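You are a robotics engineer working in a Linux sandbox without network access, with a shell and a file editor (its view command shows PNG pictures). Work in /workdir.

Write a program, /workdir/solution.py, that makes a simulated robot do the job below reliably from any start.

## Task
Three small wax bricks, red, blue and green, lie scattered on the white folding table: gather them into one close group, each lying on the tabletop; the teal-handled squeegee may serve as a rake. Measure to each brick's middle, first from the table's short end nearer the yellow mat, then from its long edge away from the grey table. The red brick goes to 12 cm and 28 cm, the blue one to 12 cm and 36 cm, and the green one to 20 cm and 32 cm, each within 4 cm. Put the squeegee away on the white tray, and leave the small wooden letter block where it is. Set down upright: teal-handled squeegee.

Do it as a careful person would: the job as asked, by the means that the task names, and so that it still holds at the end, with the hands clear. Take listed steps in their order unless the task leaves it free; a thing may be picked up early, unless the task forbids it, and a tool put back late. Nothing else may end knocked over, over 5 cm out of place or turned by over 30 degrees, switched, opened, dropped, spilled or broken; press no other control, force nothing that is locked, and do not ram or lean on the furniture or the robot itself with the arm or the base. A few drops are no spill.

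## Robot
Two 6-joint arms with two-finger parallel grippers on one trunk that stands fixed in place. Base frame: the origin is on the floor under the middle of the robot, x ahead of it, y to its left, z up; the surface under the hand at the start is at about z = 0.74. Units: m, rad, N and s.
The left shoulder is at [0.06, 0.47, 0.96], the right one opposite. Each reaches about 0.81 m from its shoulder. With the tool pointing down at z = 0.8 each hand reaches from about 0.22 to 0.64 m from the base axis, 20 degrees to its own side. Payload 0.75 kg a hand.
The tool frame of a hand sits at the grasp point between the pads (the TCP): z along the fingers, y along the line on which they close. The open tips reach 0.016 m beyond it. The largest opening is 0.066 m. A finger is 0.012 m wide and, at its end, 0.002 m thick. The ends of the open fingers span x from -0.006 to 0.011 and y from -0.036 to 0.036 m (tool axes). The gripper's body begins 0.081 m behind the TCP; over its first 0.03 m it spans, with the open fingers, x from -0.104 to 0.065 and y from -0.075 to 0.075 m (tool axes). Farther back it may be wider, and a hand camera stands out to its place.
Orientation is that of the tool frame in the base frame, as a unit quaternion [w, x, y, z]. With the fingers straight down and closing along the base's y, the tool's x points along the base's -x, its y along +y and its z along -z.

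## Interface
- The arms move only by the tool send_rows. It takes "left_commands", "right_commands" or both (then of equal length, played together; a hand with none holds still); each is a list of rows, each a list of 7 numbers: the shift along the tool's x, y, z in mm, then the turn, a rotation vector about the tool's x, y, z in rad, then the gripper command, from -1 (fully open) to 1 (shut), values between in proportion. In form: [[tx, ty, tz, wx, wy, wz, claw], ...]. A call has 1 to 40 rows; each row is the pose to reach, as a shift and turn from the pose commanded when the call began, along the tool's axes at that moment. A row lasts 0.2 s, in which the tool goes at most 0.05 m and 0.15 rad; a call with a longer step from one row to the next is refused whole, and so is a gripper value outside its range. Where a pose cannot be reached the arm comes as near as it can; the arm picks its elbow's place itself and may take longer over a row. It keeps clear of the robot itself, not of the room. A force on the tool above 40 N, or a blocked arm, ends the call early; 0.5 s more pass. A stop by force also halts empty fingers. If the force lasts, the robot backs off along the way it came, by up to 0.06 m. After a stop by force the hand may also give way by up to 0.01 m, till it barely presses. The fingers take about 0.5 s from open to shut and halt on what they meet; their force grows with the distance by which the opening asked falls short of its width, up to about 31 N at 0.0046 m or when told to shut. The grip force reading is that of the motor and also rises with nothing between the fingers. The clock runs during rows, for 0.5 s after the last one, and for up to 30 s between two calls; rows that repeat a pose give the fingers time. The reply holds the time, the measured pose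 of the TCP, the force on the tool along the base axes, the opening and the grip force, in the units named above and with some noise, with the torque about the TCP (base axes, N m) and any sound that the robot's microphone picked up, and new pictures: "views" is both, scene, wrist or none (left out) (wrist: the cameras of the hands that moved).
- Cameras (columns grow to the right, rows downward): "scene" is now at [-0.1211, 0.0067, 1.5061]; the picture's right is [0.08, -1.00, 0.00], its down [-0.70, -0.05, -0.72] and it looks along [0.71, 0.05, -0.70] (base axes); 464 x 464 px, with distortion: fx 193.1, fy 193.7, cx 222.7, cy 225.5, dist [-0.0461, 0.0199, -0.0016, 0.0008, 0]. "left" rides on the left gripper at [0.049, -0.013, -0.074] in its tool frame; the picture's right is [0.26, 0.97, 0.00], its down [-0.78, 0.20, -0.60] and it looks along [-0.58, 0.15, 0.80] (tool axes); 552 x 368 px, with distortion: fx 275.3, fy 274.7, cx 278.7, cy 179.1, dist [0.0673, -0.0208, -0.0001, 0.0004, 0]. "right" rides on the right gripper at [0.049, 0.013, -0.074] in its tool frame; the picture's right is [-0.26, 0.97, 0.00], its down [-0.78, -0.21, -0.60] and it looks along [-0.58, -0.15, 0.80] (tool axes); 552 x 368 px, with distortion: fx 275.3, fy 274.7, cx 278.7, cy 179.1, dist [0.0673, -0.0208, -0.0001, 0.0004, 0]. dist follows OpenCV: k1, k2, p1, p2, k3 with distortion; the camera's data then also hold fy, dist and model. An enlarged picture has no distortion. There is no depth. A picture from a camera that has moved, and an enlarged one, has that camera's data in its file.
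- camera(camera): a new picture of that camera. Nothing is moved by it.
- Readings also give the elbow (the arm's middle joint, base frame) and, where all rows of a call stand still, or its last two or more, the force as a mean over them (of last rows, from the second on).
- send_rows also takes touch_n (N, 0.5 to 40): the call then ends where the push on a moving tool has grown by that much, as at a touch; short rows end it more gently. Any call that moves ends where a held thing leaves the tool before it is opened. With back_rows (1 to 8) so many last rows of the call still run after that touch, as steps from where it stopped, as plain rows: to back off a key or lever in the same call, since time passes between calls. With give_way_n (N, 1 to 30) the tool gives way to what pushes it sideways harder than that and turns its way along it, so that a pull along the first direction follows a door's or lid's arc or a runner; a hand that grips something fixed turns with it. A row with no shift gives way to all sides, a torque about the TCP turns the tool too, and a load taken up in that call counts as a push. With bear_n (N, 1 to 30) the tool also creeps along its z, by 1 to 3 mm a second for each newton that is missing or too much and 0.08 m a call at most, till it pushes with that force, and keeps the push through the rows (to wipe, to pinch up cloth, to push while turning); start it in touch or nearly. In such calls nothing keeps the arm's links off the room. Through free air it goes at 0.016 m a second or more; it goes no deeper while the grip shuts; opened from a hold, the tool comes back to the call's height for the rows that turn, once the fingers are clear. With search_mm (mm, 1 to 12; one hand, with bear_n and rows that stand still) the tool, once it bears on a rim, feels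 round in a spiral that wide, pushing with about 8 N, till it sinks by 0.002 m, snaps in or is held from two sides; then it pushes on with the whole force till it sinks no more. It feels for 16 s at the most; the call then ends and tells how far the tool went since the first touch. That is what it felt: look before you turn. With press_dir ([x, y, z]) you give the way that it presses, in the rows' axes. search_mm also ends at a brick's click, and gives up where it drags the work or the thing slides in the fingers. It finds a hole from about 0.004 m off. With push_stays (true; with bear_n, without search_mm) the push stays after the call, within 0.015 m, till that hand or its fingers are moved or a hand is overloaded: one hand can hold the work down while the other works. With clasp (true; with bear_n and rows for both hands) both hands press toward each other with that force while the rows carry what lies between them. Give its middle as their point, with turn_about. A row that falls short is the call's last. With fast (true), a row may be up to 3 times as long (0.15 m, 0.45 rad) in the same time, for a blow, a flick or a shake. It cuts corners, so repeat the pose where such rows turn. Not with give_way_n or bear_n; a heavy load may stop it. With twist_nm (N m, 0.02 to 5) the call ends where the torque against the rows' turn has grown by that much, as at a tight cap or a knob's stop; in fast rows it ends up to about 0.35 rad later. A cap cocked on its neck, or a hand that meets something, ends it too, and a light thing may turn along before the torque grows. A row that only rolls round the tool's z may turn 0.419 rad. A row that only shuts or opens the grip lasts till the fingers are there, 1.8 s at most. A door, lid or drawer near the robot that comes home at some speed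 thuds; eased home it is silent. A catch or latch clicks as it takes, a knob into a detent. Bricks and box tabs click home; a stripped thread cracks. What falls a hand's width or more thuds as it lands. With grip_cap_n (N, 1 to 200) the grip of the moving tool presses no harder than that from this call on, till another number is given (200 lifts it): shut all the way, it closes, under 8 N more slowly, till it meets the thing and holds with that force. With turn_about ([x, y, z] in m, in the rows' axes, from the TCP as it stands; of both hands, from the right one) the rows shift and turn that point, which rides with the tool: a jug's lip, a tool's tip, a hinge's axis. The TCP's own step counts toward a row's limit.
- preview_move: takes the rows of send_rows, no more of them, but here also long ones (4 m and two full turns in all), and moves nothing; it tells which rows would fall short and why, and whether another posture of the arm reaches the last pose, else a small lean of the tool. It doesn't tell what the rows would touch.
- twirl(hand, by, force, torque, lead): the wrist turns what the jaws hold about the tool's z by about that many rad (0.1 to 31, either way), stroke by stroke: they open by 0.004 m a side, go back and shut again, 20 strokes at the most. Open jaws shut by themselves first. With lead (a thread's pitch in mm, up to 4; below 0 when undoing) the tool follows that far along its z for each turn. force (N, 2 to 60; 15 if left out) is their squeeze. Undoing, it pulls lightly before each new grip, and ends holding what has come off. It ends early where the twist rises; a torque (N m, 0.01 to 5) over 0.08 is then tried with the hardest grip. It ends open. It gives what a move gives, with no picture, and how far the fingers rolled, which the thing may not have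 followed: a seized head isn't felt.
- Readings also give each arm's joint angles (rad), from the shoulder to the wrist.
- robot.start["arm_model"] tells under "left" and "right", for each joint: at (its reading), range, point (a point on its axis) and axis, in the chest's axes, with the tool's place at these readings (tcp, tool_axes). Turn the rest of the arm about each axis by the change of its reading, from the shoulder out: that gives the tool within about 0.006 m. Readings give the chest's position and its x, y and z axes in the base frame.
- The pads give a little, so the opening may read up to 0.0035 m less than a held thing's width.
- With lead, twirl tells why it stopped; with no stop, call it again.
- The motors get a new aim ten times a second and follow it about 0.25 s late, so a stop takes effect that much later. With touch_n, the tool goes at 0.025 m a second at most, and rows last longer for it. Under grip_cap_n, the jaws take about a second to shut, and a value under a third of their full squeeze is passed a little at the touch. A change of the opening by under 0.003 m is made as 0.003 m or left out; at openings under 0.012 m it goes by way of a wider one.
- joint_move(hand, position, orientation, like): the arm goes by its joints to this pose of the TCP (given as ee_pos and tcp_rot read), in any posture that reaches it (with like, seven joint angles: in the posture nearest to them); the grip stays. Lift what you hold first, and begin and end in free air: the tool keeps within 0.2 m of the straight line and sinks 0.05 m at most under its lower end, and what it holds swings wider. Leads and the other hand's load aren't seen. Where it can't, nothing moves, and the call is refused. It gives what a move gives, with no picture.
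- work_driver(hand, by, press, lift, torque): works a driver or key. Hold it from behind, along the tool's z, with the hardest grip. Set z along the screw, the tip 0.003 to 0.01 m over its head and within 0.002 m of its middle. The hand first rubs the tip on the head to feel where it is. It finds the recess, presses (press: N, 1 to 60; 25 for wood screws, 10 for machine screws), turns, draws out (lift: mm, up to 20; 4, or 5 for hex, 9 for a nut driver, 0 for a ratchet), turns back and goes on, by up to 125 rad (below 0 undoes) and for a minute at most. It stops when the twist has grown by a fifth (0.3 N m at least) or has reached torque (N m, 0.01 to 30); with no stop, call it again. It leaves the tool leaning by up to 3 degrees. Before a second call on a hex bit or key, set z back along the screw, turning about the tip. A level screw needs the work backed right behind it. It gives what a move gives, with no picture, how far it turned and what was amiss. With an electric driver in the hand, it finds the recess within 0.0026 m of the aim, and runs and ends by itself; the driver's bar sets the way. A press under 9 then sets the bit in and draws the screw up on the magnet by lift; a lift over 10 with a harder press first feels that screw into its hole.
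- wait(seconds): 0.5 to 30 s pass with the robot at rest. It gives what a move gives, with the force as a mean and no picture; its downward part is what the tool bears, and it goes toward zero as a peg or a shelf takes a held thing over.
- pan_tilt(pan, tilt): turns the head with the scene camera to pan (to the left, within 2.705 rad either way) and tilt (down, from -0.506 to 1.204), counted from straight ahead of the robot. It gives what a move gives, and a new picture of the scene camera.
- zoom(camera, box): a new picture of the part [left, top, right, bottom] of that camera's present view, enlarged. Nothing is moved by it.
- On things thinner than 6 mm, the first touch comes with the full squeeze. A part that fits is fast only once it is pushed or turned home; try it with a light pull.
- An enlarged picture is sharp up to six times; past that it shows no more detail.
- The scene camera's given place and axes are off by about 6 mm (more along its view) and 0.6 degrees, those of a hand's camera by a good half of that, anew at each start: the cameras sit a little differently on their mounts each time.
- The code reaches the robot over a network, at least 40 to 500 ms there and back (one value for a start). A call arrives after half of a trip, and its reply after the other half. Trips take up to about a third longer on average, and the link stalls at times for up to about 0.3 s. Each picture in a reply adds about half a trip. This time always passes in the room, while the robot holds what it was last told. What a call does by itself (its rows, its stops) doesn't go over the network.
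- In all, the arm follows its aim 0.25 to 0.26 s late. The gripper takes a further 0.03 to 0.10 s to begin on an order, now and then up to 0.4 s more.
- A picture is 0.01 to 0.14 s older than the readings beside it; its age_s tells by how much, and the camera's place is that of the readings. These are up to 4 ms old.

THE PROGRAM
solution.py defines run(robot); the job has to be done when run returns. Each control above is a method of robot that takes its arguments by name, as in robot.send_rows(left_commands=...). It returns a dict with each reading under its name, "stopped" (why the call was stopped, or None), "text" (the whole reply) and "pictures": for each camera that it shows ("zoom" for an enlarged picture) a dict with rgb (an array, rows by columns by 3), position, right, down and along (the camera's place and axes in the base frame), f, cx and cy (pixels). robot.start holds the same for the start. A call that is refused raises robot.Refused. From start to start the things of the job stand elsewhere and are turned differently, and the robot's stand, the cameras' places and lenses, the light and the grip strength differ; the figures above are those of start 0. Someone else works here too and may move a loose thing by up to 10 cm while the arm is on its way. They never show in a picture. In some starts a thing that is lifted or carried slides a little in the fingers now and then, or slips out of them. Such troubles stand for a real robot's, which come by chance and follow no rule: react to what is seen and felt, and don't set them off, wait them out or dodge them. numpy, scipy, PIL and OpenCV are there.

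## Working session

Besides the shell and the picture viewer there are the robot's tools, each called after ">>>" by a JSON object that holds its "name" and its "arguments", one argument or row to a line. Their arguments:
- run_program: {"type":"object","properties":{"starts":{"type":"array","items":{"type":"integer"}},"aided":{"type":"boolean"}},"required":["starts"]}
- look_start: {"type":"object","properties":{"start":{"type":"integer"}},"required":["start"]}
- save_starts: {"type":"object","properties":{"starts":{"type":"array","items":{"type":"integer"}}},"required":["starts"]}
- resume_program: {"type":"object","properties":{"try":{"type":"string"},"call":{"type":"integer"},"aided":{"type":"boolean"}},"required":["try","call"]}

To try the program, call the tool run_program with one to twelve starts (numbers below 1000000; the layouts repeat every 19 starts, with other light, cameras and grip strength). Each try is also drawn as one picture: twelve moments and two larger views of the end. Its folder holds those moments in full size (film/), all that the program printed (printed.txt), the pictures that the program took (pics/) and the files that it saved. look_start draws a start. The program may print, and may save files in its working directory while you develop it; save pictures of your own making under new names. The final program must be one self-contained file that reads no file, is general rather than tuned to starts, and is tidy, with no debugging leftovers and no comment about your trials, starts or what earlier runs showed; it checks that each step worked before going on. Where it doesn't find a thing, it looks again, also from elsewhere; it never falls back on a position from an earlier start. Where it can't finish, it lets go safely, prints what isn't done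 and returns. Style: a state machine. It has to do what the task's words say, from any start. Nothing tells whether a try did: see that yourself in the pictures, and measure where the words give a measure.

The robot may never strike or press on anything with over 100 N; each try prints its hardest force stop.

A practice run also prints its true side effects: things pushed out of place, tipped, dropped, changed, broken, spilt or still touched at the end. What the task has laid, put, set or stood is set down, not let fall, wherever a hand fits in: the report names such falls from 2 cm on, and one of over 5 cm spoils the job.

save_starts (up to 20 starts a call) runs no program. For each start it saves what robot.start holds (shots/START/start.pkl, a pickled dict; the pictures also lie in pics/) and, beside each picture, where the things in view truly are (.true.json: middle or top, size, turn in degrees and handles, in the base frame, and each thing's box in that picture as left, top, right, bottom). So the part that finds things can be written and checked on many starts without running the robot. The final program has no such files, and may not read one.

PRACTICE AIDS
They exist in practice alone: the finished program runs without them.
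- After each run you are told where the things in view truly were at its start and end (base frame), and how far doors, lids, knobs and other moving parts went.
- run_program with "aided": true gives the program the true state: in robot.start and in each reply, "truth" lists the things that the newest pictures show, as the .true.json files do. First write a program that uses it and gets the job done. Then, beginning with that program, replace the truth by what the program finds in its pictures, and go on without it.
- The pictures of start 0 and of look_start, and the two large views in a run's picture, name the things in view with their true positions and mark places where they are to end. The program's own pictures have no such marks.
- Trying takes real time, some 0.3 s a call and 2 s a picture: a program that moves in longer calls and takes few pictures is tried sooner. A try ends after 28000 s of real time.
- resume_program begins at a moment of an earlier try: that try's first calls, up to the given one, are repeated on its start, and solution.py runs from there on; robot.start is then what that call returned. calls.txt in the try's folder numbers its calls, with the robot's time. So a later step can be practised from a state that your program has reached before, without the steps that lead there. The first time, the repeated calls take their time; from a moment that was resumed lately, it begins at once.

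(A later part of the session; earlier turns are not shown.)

```bash
cd /workdir && ls && wc -l p*.py && cat p0_head.py p1_view.py
```

```text
__pycache__
bak
build.sh
cal.py
cal2.py
camerr.py
col.py
dbg.py
dbg1.py
dev.py
draws.py
ev1.py
evplan.py
evrake.py
exp_multi.py
exp_roll.py
exp_slide.py
explore_tail.py
g1.py
g2.py
held.py
jm.py
jm2.py
kin.py
lay.py
lg.sh
mk.py
mont.py
moved.py
my
p0_head.py
p1_view.py
p1b_table.py
p1c_things.py
p1d_tray.py
p2_arm.py
p3_plan.py
p4_job.py
pics
pk.py
reach.py
runs
sc.py
shots
solution.py
start0
t1.py
t10.py
t11.py
t12.py
t13.py
t2.py
t3.py
t4.py
t5.py
t6.py
t7.py
t8.py
t9.py
t_data.py
t_move.py
tab.py
   45 p0_head.py
   86 p1_view.py
   77 p1b_table.py
  179 p1c_things.py
   35 p1d_tray.py
  177 p2_arm.py
  401 p3_plan.py
  335 p4_job.py
   12 pk.py
 1347 total
from collections import Counter
from itertools import product

import cv2
import numpy as np
from scipy.optimize import least_squares
from scipy.spatial.transform import Rotation

UP = np.array([0.0, 0.0, 1.0])
TABLE_Z = 0.74


# ------------------------------------------------------------------ geometry

def turn(vector):
    return Rotation.from_rotvec(vector).as_matrix()


def turn_of(matrix):
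    return Rotation.from_matrix(matrix).as_rotvec()


def yawed(angle):
    return turn(UP * angle)


def heading_of(vector):
    return float(np.arctan2(vector[1], vector[0]))


def towards(angle):
    return np.array([np.cos(angle), np.sin(angle), 0.0])


def wrap(angle, period=2 * np.pi):
    return (angle + period / 2) % period - period / 2


def tool_axes(heading, lean=0.0):
    """Fingers down and leaning along `heading`, the way the hand's camera looks."""
    return yawed(heading) @ turn([0.0, np.pi - lean, 0.0])


def flat_distance(a, b):
    return float(np.hypot(a[0] - b[0], a[1] - b[1]))


# -------------------------------------------------------------------- vision

class View:
    """A picture with its camera; `mend` is a correction (shift, turn in its own axes) of the camera's pose."""

    def __init__(self, picture, mend=None):
        self.given_pos = np.array(picture["position"], float)
        self.given_rot = Rotation.from_matrix(np.column_stack([picture["right"], picture["down"], picture["along"]])).as_matrix()
        self.correct(np.zeros(6) if mend is None else mend)
        self.focal = np.array([picture["f"], picture.get("fy", picture["f"])], float)
        self.centre = np.array([picture["cx"], picture["cy"]], float)
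        self.dist = np.array(picture.get("dist", np.zeros(5)), float)
        rgb = cv2.GaussianBlur(picture["rgb"].astype(np.float32), (0, 0), 0.6)
        self.size = np.array(rgb.shape[1::-1])
        some = rgb[::4, ::4].reshape(-1, 3)
        pale = some[np.ptp(some, axis=1) < 0.25 * some.max(axis=1) + 1]
        light = pale.mean(axis=1)
        self.rgb = rgb / np.median(pale[light >= np.percentile(light, 75)], axis=0).astype(np.float32)
        self.hue, self.saturation, self.value = cv2.split(cv2.cvtColor(self.rgb, cv2.COLOR_RGB2HSV))
        self.grey = self.rgb.mean(axis=2)

    def correct(self, mend):
        self.pos = self.given_pos + mend[:3]
        self.rot = self.given_rot @ turn(mend[3:])

    def project(self, points):
        local = (np.asarray(points) - self.pos) @ self.rot
        flat = local[..., :2] / np.maximum(local[..., 2:], 1e-3)
        square = np.minimum((flat ** 2).sum(axis=-1, keepdims=True), 3.0)
        return flat * (1 + self.dist[0] * square + self.dist[1] * square ** 2) * self.focal + self.centre

    def straighten(self, pixels):
        """Pixels as they would lie without distortion, counted from the picture's centre."""
        flat = seen = (np.asarray(pixels, float) - self.centre) / self.focal
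        for _ in range(5):
            square = (flat ** 2).sum(axis=-1, keepdims=True)
            flat = seen / (1 + self.dist[0] * square + self.dist[1] * square ** 2)
        return flat * self.focal

    def on_plane(self, pixels, height):
        flat = self.straighten(pixels) / self.focal
        return self.along_rays(np.concatenate([flat, np.ones_like(flat[..., :1])], axis=-1), height)

    def along_rays(self, rays, height):
        """Where rays, given in the camera's axes, come down to `height`."""
        rays = rays @ self.rot.T
        return self.pos + rays * (height - self.pos[2]) / np.minimum(rays[..., 2:], -1e-3)

    def sample(self, layer, points):
        """The layer's values at a grid of points in the room; nan outside the picture."""
        pixels = self.project(points).astype(np.float32)
        return cv2.remap(layer.astype(np.float32), pixels[..., 0], pixels[..., 1], cv2.INTER_LINEAR,
                         borderMode=cv2.BORDER_CONSTANT, borderValue=np.nan)

    def coloured(self, colour):
        low, high, saturation = colour
        return ((self.hue - low) % 360 < (high - low) % 360) & (self.saturation > saturation) & (self.value > 0.14)

    def silhouette(self, points):
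        hull = cv2.convexHull(np.round(self.project(points) * 8).astype(np.int32))
        return cv2.fillConvexPoly(np.zeros(self.grey.shape, np.uint8), hull, 1, shift=3) > 0

    def box_round(self, points):
        pixels = self.project(points)
        return [int(v) for v in np.clip(np.r_[pixels.min(axis=0), pixels.max(axis=0)], 0, np.tile(self.size - 1, 2))]


class Table:
    """The white table. Places on it count from its near short end and from its right long edge."""

    LENGTH, WIDTH = 1.80, 0.74

    def __init__(self, x, y, yaw):
        self.corner, self.rot = np.array([x, y, TABLE_Z]), yawed(yaw)

    def point(self, along, across, height=0.0):
        return self.corner + np.stack(np.broadcast_arrays(along, across, height), axis=-1) @ self.rot.T

    def patch(self, first, last):
        """The corners of a stretch of the table, with a margin at its sides."""
        return self.point(np.array([first, first, last, last]), np.array([-0.05, self.WIDTH + 0.05] * 2))

    def measure(self, points):
        return (np.asarray(points) - self.corner) @ self.rot
```

```bash
cd /workdir && cat p3_plan.py
```

```text
# ------------------------------------------------------------------ planning

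GOALS = {"red": (0.12, 0.28), "blue": (0.12, 0.36), "green": (0.20, 0.32)}
TRAY_FLOOR = 0.012
PAD = np.array([0.0025, 0.0, 0.008])
TIP = np.array([0.0025, 0.0, 0.016])
HALF_TURN = yawed(np.pi)


def hand_points(opening):
    """Points on the fingers, the camera, the gripper's body and the wrist, in the tool's frame."""
    fingers = [(x, side * y, 0.016 - d) for d in (0, 0.01, 0.02, 0.035, 0.05, 0.07) for side in (-1, 1)
               for x in (-0.006 - 0.2 * d, 0.011 + 0.2 * d) for y in (opening / 2, opening / 2 + 0.003 + 0.45 * d)]
    camera = [(x, y, -0.062) for x in (0.04, 0.06) for y in (-0.022, 0.022)]
    body = [(x, y, -0.081) for x in np.linspace(-0.104, 0.065, 7) for y in np.linspace(-0.075, 0.075, 6)]
    wrist = [(*(0.05 * towards(a)[:2]), z) for a in np.arange(6) * np.pi / 3 for z in (-0.15, -0.21)]
    return np.array(fingers + camera + body + wrist)


OPEN_HAND, SHUT_HAND = hand_points(Arm.FULL_OPENING), hand_points(0.0)


def hull_points(name):
    """Points round the lower and the upper rim of a thing."""
    size = KINDS[name].size
    return np.array([(x, y, z) for x in np.linspace(-0.5, 0.5, int(size[0] / 0.02) + 2)
                     for y in (-0.5, 0, 0.5) for z in (-0.5, 0.5)]) * size


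def clearance(points, pos, rot, obstacles):
    """For a stack of poses: the least distance from `points`, which ride with the pose, to an obstacle."""
    placed = pos[:, None] + points @ rot.transpose(0, 2, 1)
    return np.min([thing.clearance(placed).min(axis=1) for thing in obstacles], axis=0)


def crowding(gap):
    return np.where(gap > 0.005, 150 * np.maximum(0.025 - gap, 0), np.inf)


def straining(arm, pos, rot):
    """For a stack of tool poses: the cost of a long reach and of a flat lean."""
    return 35 * np.maximum(arm.stretch(pos, rot) - 0.55, 0) + 1.5 * np.arccos(np.clip(-rot[:, 2, 2], -1, 1)) ** 2


def cheapest(plans):
    return min(filter(None, plans), key=lambda plan: plan.cost, default=None)


class Grip:
    """An arm's hold across a thing's short side, `back` from its middle, the fingers leaning along its long side.

    `pos` and `rot` are the tool's pose in the thing's frame."""

    def __init__(self, arm, name, lean, back=0.0):
        self.arm, self.name, self.lean, self.back = arm, name, lean, back
        height = 0.03 + 0.025 * lean if name == "squeegee" else 0.003 + 0.008 * np.cos(lean) + 0.0085 * np.sin(lean)
        self.rot = tool_axes(0.0, lean)
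        self.pos = np.array([-back, 0.0, height - KINDS[name].size[2] / 2]) - self.rot @ PAD
        self.key = (name, arm.side, round(lean, 1))

    def tool(self, pos, rot):
        return pos + rot @ self.pos, rot @ self.rot

    def held(self):
        """The pose of the thing in the fingers."""
        rot = self.arm.rot @ self.rot.T
        return self.arm.pos - rot @ self.pos, rot

    def costs(self, pos, rot, obstacles):
        """How awkward this grip is for each of a stack of the thing's poses; infinite where it won't do."""
        pos, rot = self.tool(pos, rot)
        costs = np.full(len(pos), np.inf)
        fine = self.arm.at_ease(pos, rot, sideways=self.back > 0)
        if fine.any():
            pos, rot = pos[fine], rot[fine]
            gap = np.min([clearance(OPEN_HAND, pos - back * rot[:, :, 2], rot, obstacles) for back in (0, 0.04)], axis=0)
            costs[fine] = crowding(gap) + straining(self.arm, pos, rot) + 150 * self.back
        return costs


class Poses:
    """Poses in which a thing might be left, each with a cost."""

    def __init__(self, name, places, headings, costs, obstacles):
        self.pos = np.repeat(np.array(places), len(headings), axis=0)
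        self.rot = np.tile(turn(np.outer(headings, UP)), (len(places), 1, 1))
        self.costs = np.ravel(costs) + crowding(clearance(hull_points(name), self.pos, self.rot, obstacles) - 0.004)

    def costs_for(self, grip, obstacles, flipped=False):
        costs, fine = self.costs.copy(), np.isfinite(self.costs)
        costs[fine] += grip.costs(self.pos[fine], self.rot[fine] @ HALF_TURN if flipped else self.rot[fine], obstacles)
        return costs


class Carry:
    """A plan: take `thing` with `grip` and set it down as `target`; to rake, lead it from there through the poses of `stroke`."""

    def __init__(self, grip, thing, target, final, cost, stroke=()):
        self.grip, self.thing, self.target, self.final, self.cost, self.stroke = grip, thing, target, final, cost, stroke
        self.arm, self.key, self.detours = grip.arm, grip.key, 0


class Draw:
    """A plan: press the shut fingertips on a brick and slide it over the table by `shift`."""

    LEANS = np.array([tool_axes(0.0, lean) for lean in np.radians(np.arange(8, 45, 2))])
    EDGE = TIP + [0.0085, 0, 0]

    def __init__(self, arm, thing, swing):
        self.arm, self.thing, self.swing = arm, thing, swing
        self.key, self.spot, self.shift, self.cost = (thing.name, arm.side, "draw", swing), None, None, np.inf

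    def aim_at(self, thing):
        """Choose the spot on the brick's top, near its middle if the arm allows: the tool's pose there, and its cost."""
        outward = towards(heading_of(thing.pos - self.arm.shoulder))
        to_edge = 1 / np.max(np.abs(outward @ thing.rot) / (thing.size / 2))
        inward = np.arange(0, to_edge - 0.004, 0.002)
        spots = thing.height / 2 * UP - np.outer(inward, outward)
        pos, rot, costs = self.tool(thing.pos + spots)
        costs += 60 * inward + 400 * np.maximum(0.016 - (to_edge - inward), 0)
        best = costs.argmin()
        self.spot = spots[best]
        return pos[best], rot[best], costs[best]

    def tool(self, places):
        """For each place of the fingertips: the tool pose with the least strain, and that strain."""
        spans = np.array(places) - self.arm.shoulder
        rot = (turn(np.outer(np.arctan2(spans[:, 1], spans[:, 0]) + self.swing, UP))[:, None] @ self.LEANS).reshape(-1, 3, 3)
        pos = np.repeat(places, len(self.LEANS), axis=0) - rot @ self.EDGE
        extra = np.where(self.arm.at_ease(pos, rot), 0, np.where(self.arm.at_ease(pos, rot, strained=True), 3, np.inf))
        costs = straining(self.arm, pos, rot) + extra
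        best = costs.reshape(len(places), -1).argmin(axis=1) + len(self.LEANS) * np.arange(len(places))
        return pos[best], rot[best], costs[best]


class Planner:
    """Chooses the next move for a thing by cost: reach, room for the hand, and the moves still to follow."""

    ANOTHER_MOVE = 1.5
    FINGER_REACH = 0.7
    MIDDLE = np.array([0.4, 0.0])

    def __init__(self, arms, table, things):
        self.arms, self.table, self.things = arms, table, things
        self.failures = Counter()
        self.fixtures = [
            Thing("jars", table.point(0.72, Table.WIDTH + 0.265, 0.085), table.rot, size=(1.0, 0.5, 0.18)),
            Thing("robot's plate", np.array([-0.135, 0.0, 0.79]), np.eye(3), size=(0.6, 1.4, 0.09)),
        ]

    def obstacles(self, *without):
        return self.fixtures + [thing for name, thing in self.things.items() if name not in without]

    def over_tray(self, pos):
        tray = self.things.get("tray")
        return tray is not None and tray.clearance(np.r_[pos[:2], tray.pos[2]]) < 0

    def from_edge(self, places):
        measures = self.table.measure(places)
        return np.minimum(measures[..., 0], Table.WIDTH / 2 - np.abs(measures[..., 1] - Table.WIDTH / 2))

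    def goal(self, name):
        if name in GOALS:
            return self.table.point(*GOALS[name], BRICK_SIZE[2] / 2)
        return np.r_[self.things["tray"].pos[:2], TABLE_Z + TRAY_FLOOR + KINDS[name].size[2] / 2]

    def grips(self, name):
        holds = ((0, 0), (12, 0), (24, 0), (34, 0), (44, 0.045)) if name == "squeegee" else ((0, 0), (15, 0), (25, 0), (35, 0))
        return [Grip(arm, name, np.radians(lean), back) for arm in self.arms for lean, back in holds]

    def goal_poses(self, name, headings=np.arange(24) * np.pi / 12):
        if name == "squeegee":
            askew = np.radians([-33, -20, 0, 20, 33])
            headings = self.things["tray"].heading + np.r_[askew, askew + np.pi]
            return Poses(name, [self.goal(name)], headings, [0, 0.5, 0.8, 0.5, 0] * 2, self.obstacles(name, "tray"))
        shifts = [np.zeros(3)] + [radius * towards(a) for radius in (0.007, 0.014) for a in np.arange(8) * np.pi / 4]
        costs = np.add.outer(150 * np.linalg.norm(shifts, axis=1), 0.1 * np.abs(np.sin(2 * np.array(headings))))
        return Poses(name, self.goal(name) + shifts, headings, costs, self.obstacles(name))

    def free_poses(self, name, places, costs, headings=np.arange(18) * np.pi / 9):
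        """Poses on the tabletop that leave the other things and their goals free."""
        inside = self.from_edge(places) > KINDS[name].size[0] / 2 + 0.015
        goals = [Thing(other, self.goal(other), np.eye(3), size=(0.06, 0.06, 0.018)) for other in BRICKS if other != name
                 and not (other in self.things and flat_distance(self.things[other].pos, self.goal(other)) < 0.04)]
        return Poses(name, places[inside], headings, np.repeat(costs[inside], len(headings)), self.obstacles(name) + goals)

    def poses_round(self, name, middle, radius, step):
        """Free poses within `radius` of `middle`, the nearer the cheaper."""
        offsets = np.arange(-radius, radius + 1e-6, step)
        shifts = np.array([[x, y, 0.0] for x in offsets for y in offsets if np.hypot(x, y) < radius + 1e-6])
        places = np.r_[middle[:2], TABLE_Z + KINDS[name].size[2] / 2] + shifts
        return self.free_poses(name, places, np.linalg.norm(places - self.things[name].pos, axis=1))

    def pick(self, grip):
        """The cost of taking the thing with this grip, and its pose turned the way that suits."""
        thing = self.things[grip.name]
        if thing.tipped:
            return np.inf, thing
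        rots = np.array([thing.rot, thing.rot @ HALF_TURN])
        obstacles = self.obstacles(grip.name, "tray" if self.over_tray(thing.pos) else None)
        costs = grip.costs(np.array([thing.pos] * 2), rots, obstacles)
        costs += 0.1 * (1 - rots[:, :, 0] @ towards(heading_of(thing.pos - grip.arm.shoulder)))
        return costs.min() + 2 * self.failures[grip.key], Thing(grip.name, thing.pos, rots[costs.argmin()])

    def place(self, grip, poses, rot):
        """The cheapest of `poses` for a thing now turned as `rot`: its cost and the thing set down there."""
        costs = poses.costs_for(grip, self.obstacles(grip.name)) + 0.2 * (1 - poses.rot[:, :, 0] @ rot[:, 0])
        best = costs.argmin()
        return costs[best], Thing(grip.name, poses.pos[best], poses.rot[best])

    def carry(self, name, poses, final):
        best, plan = np.inf, None
        for grip in self.grips(name):
            cost, thing = self.pick(grip)
            if cost < best:
                more, target = self.place(grip, poses, thing.rot)
                if cost + more < best:
                    best, plan = cost + more, Carry(grip, thing, target, final, cost + more)
        return plan

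    def onward(self, name, spots):
        """What it costs to carry the thing to its goal from each of `spots`."""
        goals, obstacles = self.goal_poses(name), self.obstacles(name)
        costs = np.full(len(spots.costs), np.inf)
        for grip in self.grips(name):
            last = goals.costs_for(grip, obstacles).min()
            if np.isfinite(last):
                for flipped in (False, True):
                    costs = np.minimum(costs, last + spots.costs_for(grip, obstacles, flipped))
        return costs + self.ANOTHER_MOVE

    def relay(self, name):
        """A carry to a place between the arms from which another grip gets the thing to its goal."""
        if not any(np.isfinite(self.pick(grip)[0]) for grip in self.grips(name)):
            return None
        spots = self.poses_round(name, self.MIDDLE, 0.225, 0.025)
        spots.costs = self.onward(name, spots) + np.linalg.norm(spots.pos - self.goal(name), axis=1)
        return self.carry(name, spots, False)

    def draw(self, name):
        """A slide to the goal, to a place from which a grip gets it there, or at least nearer."""
        thing, goal, obstacles = self.things[name], self.goal(name), self.obstacles(name)
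        places = thing.pos + np.array([length * towards(a) for length in np.arange(0.04, 0.25, 0.025) for a in np.arange(24) * np.pi / 12])
        goals, spots = self.goal_poses(name, [thing.heading]), self.free_poses(name, places, np.zeros(len(places)), [thing.heading])
        left_to_go = np.linalg.norm(spots.pos - goal, axis=1)
        ends = np.vstack([goals.pos, spots.pos])
        shifts = (ends - thing.pos) * [1, 1, 0]
        costs = np.r_[goals.costs, np.minimum(self.onward(name, spots) + left_to_go, 8 + spots.costs + 30 * left_to_go)]
        slides = thing.pos + (shifts[:, None] * np.linspace(0.1, 0.9, 9)[:, None]).reshape(-1, 3)
        gaps = clearance(hull_points(name), np.vstack([thing.pos, slides]), thing.rot[None], obstacles)
        costs += 1 + 4 * np.linalg.norm(shifts, axis=1) + 0.7 * crowding(gaps[1:].reshape(len(ends), -1).min(axis=1) + max(0.01 - gaps[0], 0))
        best = None
        for plan in (Draw(arm, thing, swing) for arm in self.arms for swing in (0, -0.4, 0.4)):
            own = plan.aim_at(thing)[2] + 0.5 * abs(plan.swing) + 2 * self.failures[plan.key]
            if not np.isfinite(own):
                continue
            totals = own + costs + 0.5 * plan.tool(ends + plan.spot)[2]
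            for index in np.argsort(totals)[:6]:
                pos, rot, strain = plan.tool(thing.pos + plan.spot + np.outer(np.linspace(0, 1, 8), shifts[index]))
                cost = totals[index] + 0.5 * crowding(clearance(SHUT_HAND, pos, rot, obstacles).min())
                if cost < plan.cost and np.isfinite(strain).all():
                    plan.shift, plan.cost = shifts[index], cost
            best = plan if plan.cost < (best.cost if best else np.inf) else best
        return best

    def beyond_reach(self, places):
        return np.min([np.linalg.norm((places - arm.shoulder)[..., :2], axis=-1) for arm in self.arms], axis=0) - self.FINGER_REACH

    def stroke(self, grip, brick):
        """The cost and the poses of the best sideways sweep by which the squeegee's far end brings a brick nearer."""
        obstacles, (length, thickness, height) = self.obstacles(brick.name, grip.name), KINDS[grip.name].size
        bearing, travel = heading_of(brick.pos - grip.arm.shoulder), np.arange(12) * 0.025
        best = np.inf, ()
        for side, swing, bend in product((-1, 1), np.radians(np.arange(-10, 41, 5)), (0.0, 1.0, 2.0)):
            rots = turn(np.outer(bearing + side * (swing + bend * travel), UP))
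            outward, face = rots[:, :, 0], side * rots[:, :, 1]
            steps = travel[1] * (face - 0.2 * outward)
            path = brick.pos + np.cumsum(steps, axis=0) - steps[0]
            gaps = np.r_[np.abs(face[0] @ brick.rot) @ brick.size / 2 + 0.018, np.full(len(travel) - 1, 0.026)]
            places = path - (length / 2 - 0.03) * outward - (gaps + thickness / 2)[:, None] * face + (height - brick.height) / 2 * UP
            room = np.min([self.from_edge(path) - 0.1] + [thing.clearance(path) - 0.03 for thing in obstacles], axis=0)
            room = np.minimum(room + max(0.015 - room[0], 0), clearance(hull_points(grip.name), places, rots, obstacles))
            costs = np.maximum.accumulate(grip.costs(places, rots, obstacles) + crowding(room))
            left_to_go = np.maximum(self.beyond_reach(path), -0.03)
            costs += np.where(left_to_go < left_to_go[0] - 0.015, 100 * left_to_go + 5 * travel, np.inf)
            end = costs.argmin()
            if costs[end] < best[0]:
                stroke = [Thing(grip.name, place, rot) for place, rot in zip(places[:end + 1], rots)]
                best = costs[end], stroke + [Thing(grip.name, places[end] - 0.02 * face[end], rots[end])]
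        return best

    def rake(self, name):
        """A stroke with the squeegee, held by its end; where it can't be taken so, first a carry that turns it."""
        plans = []
        for grip in (grip for grip in self.grips("squeegee") if grip.back):
            cost, stroke = self.stroke(grip, self.things[name])
            more, thing = self.pick(grip)
            if np.isfinite(cost + more):
                plans.append(Carry(grip, thing, stroke[0], False, cost + more, stroke[1:]))
            elif np.isfinite(cost):
                spots, obstacles = self.poses_round(grip.name, self.MIDDLE, 0.225, 0.025), self.obstacles(grip.name)
                spots.costs = cost + np.minimum(spots.costs_for(grip, obstacles), spots.costs_for(grip, obstacles, flipped=True))
                plans.append(self.carry(grip.name, spots, False))
        return cheapest(plans)

    def next_move(self, name):
        direct = self.carry(name, self.goal_poses(name), True)
        if direct and direct.cost < 2.0:
            return direct
        slides = name in BRICKS and not self.over_tray(self.things[name].pos)
        plan = cheapest([direct, self.relay(name), slides and self.draw(name)])
        failed = sum(count for key, count in self.failures.items() if key[0] == name)
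        if slides and "squeegee" in self.things and self.beyond_reach(self.things[name].pos) > (0.025 if plan and failed < 2 else -0.01):
            return self.rake(name) or plan
        return plan

    def in_the_way(self, name, place, movable, within):
        """The movable thing, other than the named one, that is nearest to `place` and within that distance."""
        gaps = {other: self.things[other].clearance(place) for other in movable if other != name}
        return min((other for other in gaps if gaps[other] < within), key=gaps.get, default=None)

    def aside(self, name, away_from):
        """A carry that only takes a thing out of the way."""
        spots = self.poses_round(name, self.things[name].pos, 0.28, 0.04)
        spots.costs += np.where(np.linalg.norm(spots.pos - away_from, axis=1) > 0.16, 0, np.inf)
        return self.carry(name, spots, False)

    def next_plan(self, pending):
        """The thing to work on and the plan for it: the bricks first, clearing away what hinders them; then the squeegee."""
        bricks = [name for name in pending if name in BRICKS]
        blockers = {name: self.in_the_way(name, self.goal(name), pending, 0.035) for name in bricks}
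        for name in bricks:
            plan = not blockers[name] and self.next_move(name)
            if plan:
                return name, plan
        for name in bricks:
            place = self.goal(name) if blockers[name] else self.things[name].pos
            blocker = self.in_the_way(name, place, pending, 0.1)
            plan = blocker and self.aside(blocker, place)
            if plan:
                return name, plan
        return "squeegee", self.next_move("squeegee") if "squeegee" in pending and "tray" in self.things else None

    def forgive(self, name):
        self.failures = Counter({key: count for key, count in self.failures.items() if key[0] != name})

    def set_aside(self, plan, pos, rot):
        """Change the plan so that the thing in the hand goes to the free spot nearest to this pose."""
        spots = self.poses_round(plan.thing.name, pos, 0.15, 0.025)
        spots.costs += 30 * np.linalg.norm(spots.pos - pos, axis=1) + 5 * (1 - spots.rot[:, :, 0] @ rot[:, 0])
        cost, target = self.place(plan.grip, spots, rot)
        plan.final, plan.stroke = False, ()
        if np.isfinite(cost):
            plan.target = target

    def retarget(self, plan, offset, give_up):
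        """A new place for a thing in the hand: its goal as things stand now, else the nearest free spot."""
        name, (pos, rot) = plan.thing.name, plan.grip.held()
        pos = pos - offset
        plan.detours += 1
        go_on = plan.final and (not give_up or flat_distance(pos, self.goal(name)) < 0.1)
        cost, target = self.place(plan.grip, self.goal_poses(name), rot) if go_on else (np.inf, None)
        if np.isfinite(cost):
            plan.target = target
        else:
            self.set_aside(plan, pos, rot)

    def route(self, grip, start, end, leg):
        """Tool poses about `leg` apart by which a held thing goes from `start` to over `end`: low, and round things rather than over them."""
        if flat_distance(start[0], end[0]) < 0.02 and np.linalg.norm(turn_of(start[1].T @ end[1])) < 0.2:
            return []
        arm, obstacles = grip.arm, self.obstacles(grip.name)
        hull = (hull_points(grip.name) - grip.pos) @ grip.rot
        points = np.vstack([hand_points(KINDS[grip.name].size[1]), hull])
        postures = [arm.posture(arm.drawn_in(pos, rot), rot) for pos, rot in (start, end)]
        if any(joints is None for joints in postures):
            return None
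        shares, corners = np.linspace(0, 1, 21), [0, 4, 16, 20]
        rots = np.array([arm.forward(postures[0] + share * (postures[1] - postures[0]))[1] for share in shares])
        dips = np.maximum((hull @ end[1][2]).min() - (rots[:, 2] @ hull.T).min(axis=1) - 0.005, 0)
        sideways = towards(heading_of(end[0] - start[0]) + np.pi / 2)
        detours = (0.0, 0.04, -0.04, 0.08, -0.08, 0.13, -0.13)
        best, route = np.inf, None
        for lift, first, second in product((0.03, 0.045, 0.06, 0.1, 0.13), detours, detours):
            cost = 25 * lift + 2 * (abs(first) + abs(second))
            if cost > best:
                continue
            turns = start[0] + np.outer(shares[corners], end[0] - start[0]) + np.outer([0, first, second, 0], sideways)
            turns[:, 2] = np.maximum(TABLE_Z + lift - (hull @ end[1][2]).min(), end[0][2] + 0.02)
            turns = np.array([arm.drawn_in(pos, rot) for pos, rot in zip(turns, rots[corners])])
            way = np.column_stack([np.interp(shares, shares[corners], turns[:, axis]) for axis in range(3)]) + np.outer(dips, UP)
            if arm.stretch(way, rots).min() < 0.2 or self.from_edge(turns[1:3]).min() < min(0.04, self.from_edge(turns[[0, 3]]).min()):
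                continue
            cost += 300 * max(0.016 - clearance(points, way, rots, obstacles).min(), 0)
            cost += 20 * max(0.012 - clearance(hull, way[2:-2] - 0.03 * UP, rots[2:-2], obstacles).min(), 0)
            if cost < best:
                legs = np.r_[0, np.cumsum(np.linalg.norm(np.diff(way, axis=0), axis=1))] // leg
                best, route = cost, [(way[i], rots[i]) for i in range(len(way)) if i in corners or legs[i] > legs[i - 1]]
        return route
```

```bash
cd /workdir && cat p4_job.py
```

```text
# ------------------------------------------------------------------- the job

class Job:
    """The state machine: each state is a method that returns the next one."""

    TO_MOVE = BRICKS + ("squeegee",)
    TO_FIND = ("tray", "block") + TO_MOVE
    MOST_ATTEMPTS, MOST_SEARCHES, MOST_DETOURS = 10, 6, 3
    TRAVEL_Z = 0.96

    def __init__(self, robot):
        self.robot = robot
        self.arms = [Arm(robot, side) for side in ("left", "right")]
        self.overview = self.table = self.mend = self.planner = self.plan = None
        self.things = {}
        self.offset = np.zeros(3)  # from where the scene camera sees a thing to where the arm's readings put it
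        self.attempts, self.searches = Counter(), Counter()

    def run(self):
        state = self.find_table
        while state:
            try:
                state = state()
            except self.robot.Refused:
                state = self.give_up

    # -- looking

    def zoom(self, points):
        box = self.overview.box_round(points)
        return View(self.robot.zoom(camera="scene", box=box)["pictures"]["zoom"], self.mend)

    def work_area(self):
        return self.zoom(self.table.patch(0.0, 0.8))

    def close_up(self, place):
        return self.zoom(place + box_points((0.3, 0.3, 0.08), 0.0))

    def hand_view(self, arm):
        return View(self.robot.camera(camera=arm.side)["pictures"][arm.side])

    def other_views(self):
        """Close-ups of the table, then the hands' cameras looking across it from either side."""
        for along, across in product((0.2, 0.45, 0.7), (0.12, 0.37, 0.62)):
            yield self.close_up(self.table.point(along, across)), SCENE_SPREAD
        for arm in self.arms:
            side = np.sign(arm.shoulder[1])
            for x, y, heading in ((0.28, 0.3, -1.5), (0.42, 0.25, -1.0), (0.35, 0.2, 0.0)):
                if self.go(arm, np.array([x, side * y, self.TRAVEL_Z + 0.02]), tool_axes(side * heading)):
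                    yield self.hand_view(arm), HAND_SPREAD
            self.park(arm)

    def on_table(self, place):
        along, across, _ = self.table.measure(place)
        return -0.02 < along < 0.88 and -0.05 < across < Table.WIDTH

    def locate(self, view, name, spread=SCENE_SPREAD):
        if name == "tray":
            return find_tray(view, self.table, self.things.get(name))
        thing = find_thing(view, name, self.on_table, spread)
        if thing and self.planner.over_tray(thing.pos):
            thing = find_thing(view, name, self.on_table, spread, TABLE_Z + TRAY_FLOOR)
        return thing

    def missing(self):
        return [name for name in self.TO_FIND if name not in self.things and self.searches[name] < self.MOST_SEARCHES]

    def glance(self, held=None):
        """Look past the arm for things that have been moved, and note their new places."""
        view, moved = self.work_area(), False
        for name, thing in self.things.items():
            if name == "tray" or (name != held and has_left(view, thing, self.on_table)):
                seen = self.locate(view, name)
                if seen and flat_distance(seen.pos, thing.pos) > 0.012:
                    self.things[name], moved = seen, True
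        return moved

    def sight(self, arm, thing, doubt):
        """The thing as the hand's camera sees it, in the frame of that arm's readings; None if it isn't as expected."""
        floor = thing.pos[2] - thing.height / 2
        seen = find_thing(self.hand_view(arm), thing.name, lambda place: flat_distance(place, thing.pos) < 0.12, HAND_SPREAD, floor)
        if seen and seen.rot[:, 0] @ thing.rot[:, 0] < 0:
            seen.rot = seen.rot @ HALF_TURN
        return seen if seen and flat_distance(seen.pos, thing.pos) < doubt and abs(wrap(seen.heading - thing.heading)) < 0.3 else None

    def slid_by(self, grip):
        """Look at the thing in the fingers and update the grip; how far it has slid down."""
        pos, rot = grip.held()
        held = refit(self.hand_view(grip.arm), grip.name, [(pos - drop * UP, rot) for drop in (0, 0.015, 0.03, 0.045)], HELD_SPREAD)
        if not held:
            return 0.0
        grip.pos, grip.rot = held.rot.T @ (grip.arm.pos - held.pos), held.rot.T @ grip.arm.rot
        return pos[2] - held.pos[2]

    def as_set_down(self):
        """The thing between the fingers as the scene camera sees it, or None."""
        target = self.plan.target
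        return refit(self.close_up(target.pos), target.name, [(target.pos + 0.003 * UP, target.rot)], SET_DOWN_SPREAD)

    # -- moving

    def go(self, arm, pos, rot, pace=0.04):
        """A move through free air, taken up again where the joints' friction has stopped it."""
        return any(arm.move(pos, rot, pace) for _ in range(3))

    def park(self, arm):
        home = np.array([0.34, arm.shoulder[1], 1.02])
        if np.linalg.norm(arm.pos - home) < 0.03:
            return
        if arm.pos[2] < 0.85:
            self.go(arm, arm.drawn_in(arm.pos - 0.03 * arm.rot[:, 2] + 0.05 * UP, arm.rot), arm.rot, 0.025)
        if arm.pos[2] < self.TRAVEL_Z:
            rot = tool_axes(heading_of(-arm.rot[:, 0]))
            self.go(arm, arm.drawn_in(np.r_[arm.pos[:2], self.TRAVEL_Z], rot), rot)
        arm.claw = -1.0
        self.go(arm, home, tool_axes(0.0))

    def hover(self, arm, pos, rot):
        """From the parked pose to a pose over the table."""
        upright = tool_axes(heading_of(-rot[:, 0]))
        return (self.go(arm, arm.drawn_in(np.r_[pos[:2], self.TRAVEL_Z], upright), upright)
                and self.go(arm, arm.drawn_in(pos, rot), rot))

    def holding(self):
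        return -0.006 < self.plan.arm.opening - self.plan.thing.size[1] < 0.004

    def done(self, name):
        thing = self.things.get(name)
        if not thing or thing.tipped or (name == "squeegee" and "tray" not in self.things):
            return False
        return flat_distance(thing.pos, self.planner.goal(name)) < (0.024 if name in BRICKS else 0.012)

    # -- states

    def find_table(self):
        for arm in self.arms:
            self.park(arm)
        for pan, tilt in ((0.0, 0.9), (0.1, 0.8), (-0.1, 0.95)):
            self.overview = View(self.robot.pan_tilt(pan=pan, tilt=tilt)["pictures"]["scene"])
            sketch = sketch_table(self.overview)
            fit = sketch and fit_table(self.zoom, sketch)
            if fit:
                self.table, self.mend = fit
                self.planner = Planner(self.arms, self.table, self.things)
                return self.survey
        return self.finish

    def survey(self):
        for arm in self.arms:
            self.park(arm)
        view = self.work_area()
        for name in self.TO_FIND:
            before, seen = self.things.get(name), self.locate(view, name)
            if before and seen and flat_distance(before.pos, seen.pos) > 0.02:
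                self.planner.forgive(name)
            if seen:
                self.things[name] = seen
            elif name != "block":
                self.things.pop(name, None)
        return self.search if self.missing() else self.choose

    def search(self):
        for view, spread in self.other_views():
            for name in self.missing():
                seen = self.locate(view, name, spread)
                if seen:
                    self.things[name] = seen
            if not self.missing():
                break
        self.searches.update(self.missing() * 3)
        for arm in self.arms:
            self.park(arm)
        return self.choose

    def choose(self):
        pending = [name for name in self.TO_MOVE if name in self.things and not self.done(name) and self.attempts[name] < self.MOST_ATTEMPTS]
        name, self.plan = self.planner.next_plan(pending)
        if not self.plan:
            return self.finish
        self.attempts[name] += 1
        self.planner.failures[self.plan.key] += 1
        return self.reach if isinstance(self.plan, Carry) else self.touch

    def reach(self):
        """Bring the open fingers round the thing, steering by the hand's camera."""
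        grip, arm, thing = self.plan.grip, self.plan.arm, self.plan.thing
        far, near = (0.12, 0.075) if thing.name == "squeegee" else (0.10, 0.045)
        pos, rot = grip.tool(thing.pos, thing.rot)
        if not self.hover(arm, pos - far * rot[:, 2], rot) or self.glance():
            return self.survey
        for back, doubt in ((near, 0.05), (0.012, 0.02)):
            thing = self.sight(arm, thing, doubt)
            if not thing:
                return self.survey
            pos, rot = grip.tool(thing.pos, thing.rot)
            if not arm.settle(arm.drawn_in(pos - back * rot[:, 2], rot, strained=True), rot, 0.02):
                return self.survey
        if arm.touch_down(0.012, rot[:, 2]):
            arm.ease_off(0.002)
        self.offset = (thing.pos - self.plan.thing.pos) * [1, 1, 0.5]
        return self.grip

    def grip(self):
        self.plan.arm.set_opening(0.0)
        if not self.holding():
            return self.let_go
        self.slid_by(self.plan.grip)
        return self.carry

    def carry(self):
        plan, grip, arm = self.plan, self.plan.grip, self.plan.arm
        watched, may_divert = grip.name == "squeegee", plan.detours < self.MOST_DETOURS
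        route = self.planner.route(grip, (arm.pos - self.offset, arm.rot), grip.tool(plan.target.pos, plan.target.rot), 0.04 if watched else 1)
        if route is None:
            return self.put_down_here
        for pos, rot in route:
            pos = arm.drawn_in(pos + self.offset, rot, strained=True)
            any(arm.move(pos, rot, 0.02) or not self.holding() for _ in range(3))
            if not self.holding():
                return self.survey
            if watched and self.slid_by(grip) > 0.012 and may_divert:
                self.planner.retarget(plan, self.offset, give_up=True)
                return self.carry
        if self.glance(grip.name) and may_divert:
            self.planner.retarget(plan, self.offset, give_up=False)
            return self.carry
        return self.set_down

    def put_down_here(self):
        self.plan.arm.touch_down(0.15)
        return self.let_go

    def set_down(self):
        plan, arm = self.plan, self.plan.arm
        pos, rot = plan.grip.tool(plan.target.pos + self.offset, plan.target.rot)
        self.go(arm, arm.drawn_in(pos + 0.012 * UP, rot, strained=True), rot, 0.012)
        landed = self.holding() and arm.touch_down(0.045)
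        if not self.holding():
            return self.survey
        if not landed:
            return self.put_down_here
        if plan.stroke:
            return self.rake
        return self.centre if plan.final and plan.thing.name == "squeegee" else self.let_go

    def rake(self):
        """Sweep the blade just over the table, then take the squeegee back."""
        plan, arm = self.plan, self.plan.arm
        height = arm.pos[2] + 0.003
        arm.ease_off(0.003)
        for pose in plan.stroke:
            pos, rot = plan.grip.tool(pose.pos + self.offset, pose.rot)
            if not arm.move(arm.drawn_in(np.r_[pos[:2], height], rot, strained=True), rot, 0.012):
                break
        self.glance(plan.thing.name)
        self.planner.set_aside(plan, plan.thing.pos, plan.thing.rot)
        return self.carry

    def centre(self):
        """Shift the squeegee until its blade stands clear of the tray's rim."""
        arm = self.plan.arm
        for _ in range(3):
            seen = self.as_set_down()
            if not seen:
                break
            shift = (self.things["tray"].pos - seen.foot) * [1, 1, 0]
            if np.linalg.norm(shift) < 0.004:
                break
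            arm.ease_off(0.011)
            arm.move(arm.drawn_in(arm.pos + shift, arm.aim[1], strained=True), arm.aim[1])
            arm.touch_down(0.03)
        return self.let_go

    def let_go(self):
        plan, arm = self.plan, self.plan.arm
        watched = plan.thing.name == "squeegee" and self.holding()
        arm.ease_off()
        arm.set_opening(plan.thing.size[1] + 0.022)
        seen = watched and plan.detours < self.MOST_DETOURS and self.as_set_down()
        if seen and seen.tilt > 0.16:
            plan.detours += 1
            arm.set_opening(0.0)
            return self.centre if plan.final else self.let_go
        arm.move(arm.pos - 0.008 * arm.rot[:, 2], arm.aim[1], 0.012, in_touch=True)
        return self.survey

    def touch(self):
        """Set the shut fingertips on a brick, steering by the hand's camera."""
        plan, arm, thing = self.plan, self.plan.arm, self.plan.thing
        way_in = plan.aim_at(thing)[1][:, 2]
        (pos,), (rot,), _ = plan.tool([thing.pos + plan.spot - 0.09 * way_in])
        if not self.hover(arm, pos, rot) or self.glance():
            return self.survey
        for back, height, doubt in ((0.04, 0.005, 0.05), (0.0, 0.01, 0.02)):
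            thing = self.sight(arm, thing, doubt)
            if not thing or not np.isfinite(plan.aim_at(thing)[2]):
                return self.survey
            (pos,), (rot,), _ = plan.tool([thing.pos + plan.spot - back * way_in + height * UP])
            if not back:
                arm.set_opening(0.0)
            if not self.go(arm, arm.drawn_in(pos, rot, strained=True), rot, 0.02):
                return self.survey
        self.offset = thing.pos - plan.thing.pos
        return self.slide if arm.touch_down(0.03) else self.survey

    def slide(self):
        plan, arm = self.plan, self.plan.arm
        shares = np.linspace(0, 1, int(np.linalg.norm(plan.shift) / 0.05) + 2)[1:]
        for pos, rot, strain in zip(*plan.tool(plan.thing.pos + plan.spot + self.offset + np.outer(shares, plan.shift))):
            press = np.interp(flat_distance(pos, arm.shoulder), (0.4, 0.6), (0.004, 0.008))
            if not (np.isfinite(strain) and arm.move(np.r_[pos[:2], arm.pos[2] - press], rot, 0.012, in_touch=True)):
                break
        arm.ease_off(0.015)
        return self.survey

    def give_up(self):
        if isinstance(self.plan, Carry) and self.holding():
            self.plan.arm.touch_down(0.15)
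            self.plan.arm.ease_off()
            self.plan.arm.set_opening(Arm.FULL_OPENING)
        return self.finish

    def finish(self):
        for arm in self.arms:
            self.park(arm)
        for name in self.TO_MOVE:
            if not self.done(name):
                print(f"Not done: the {name} is not in its place.")
        return None


def run(robot):
    Job(robot).run()
```

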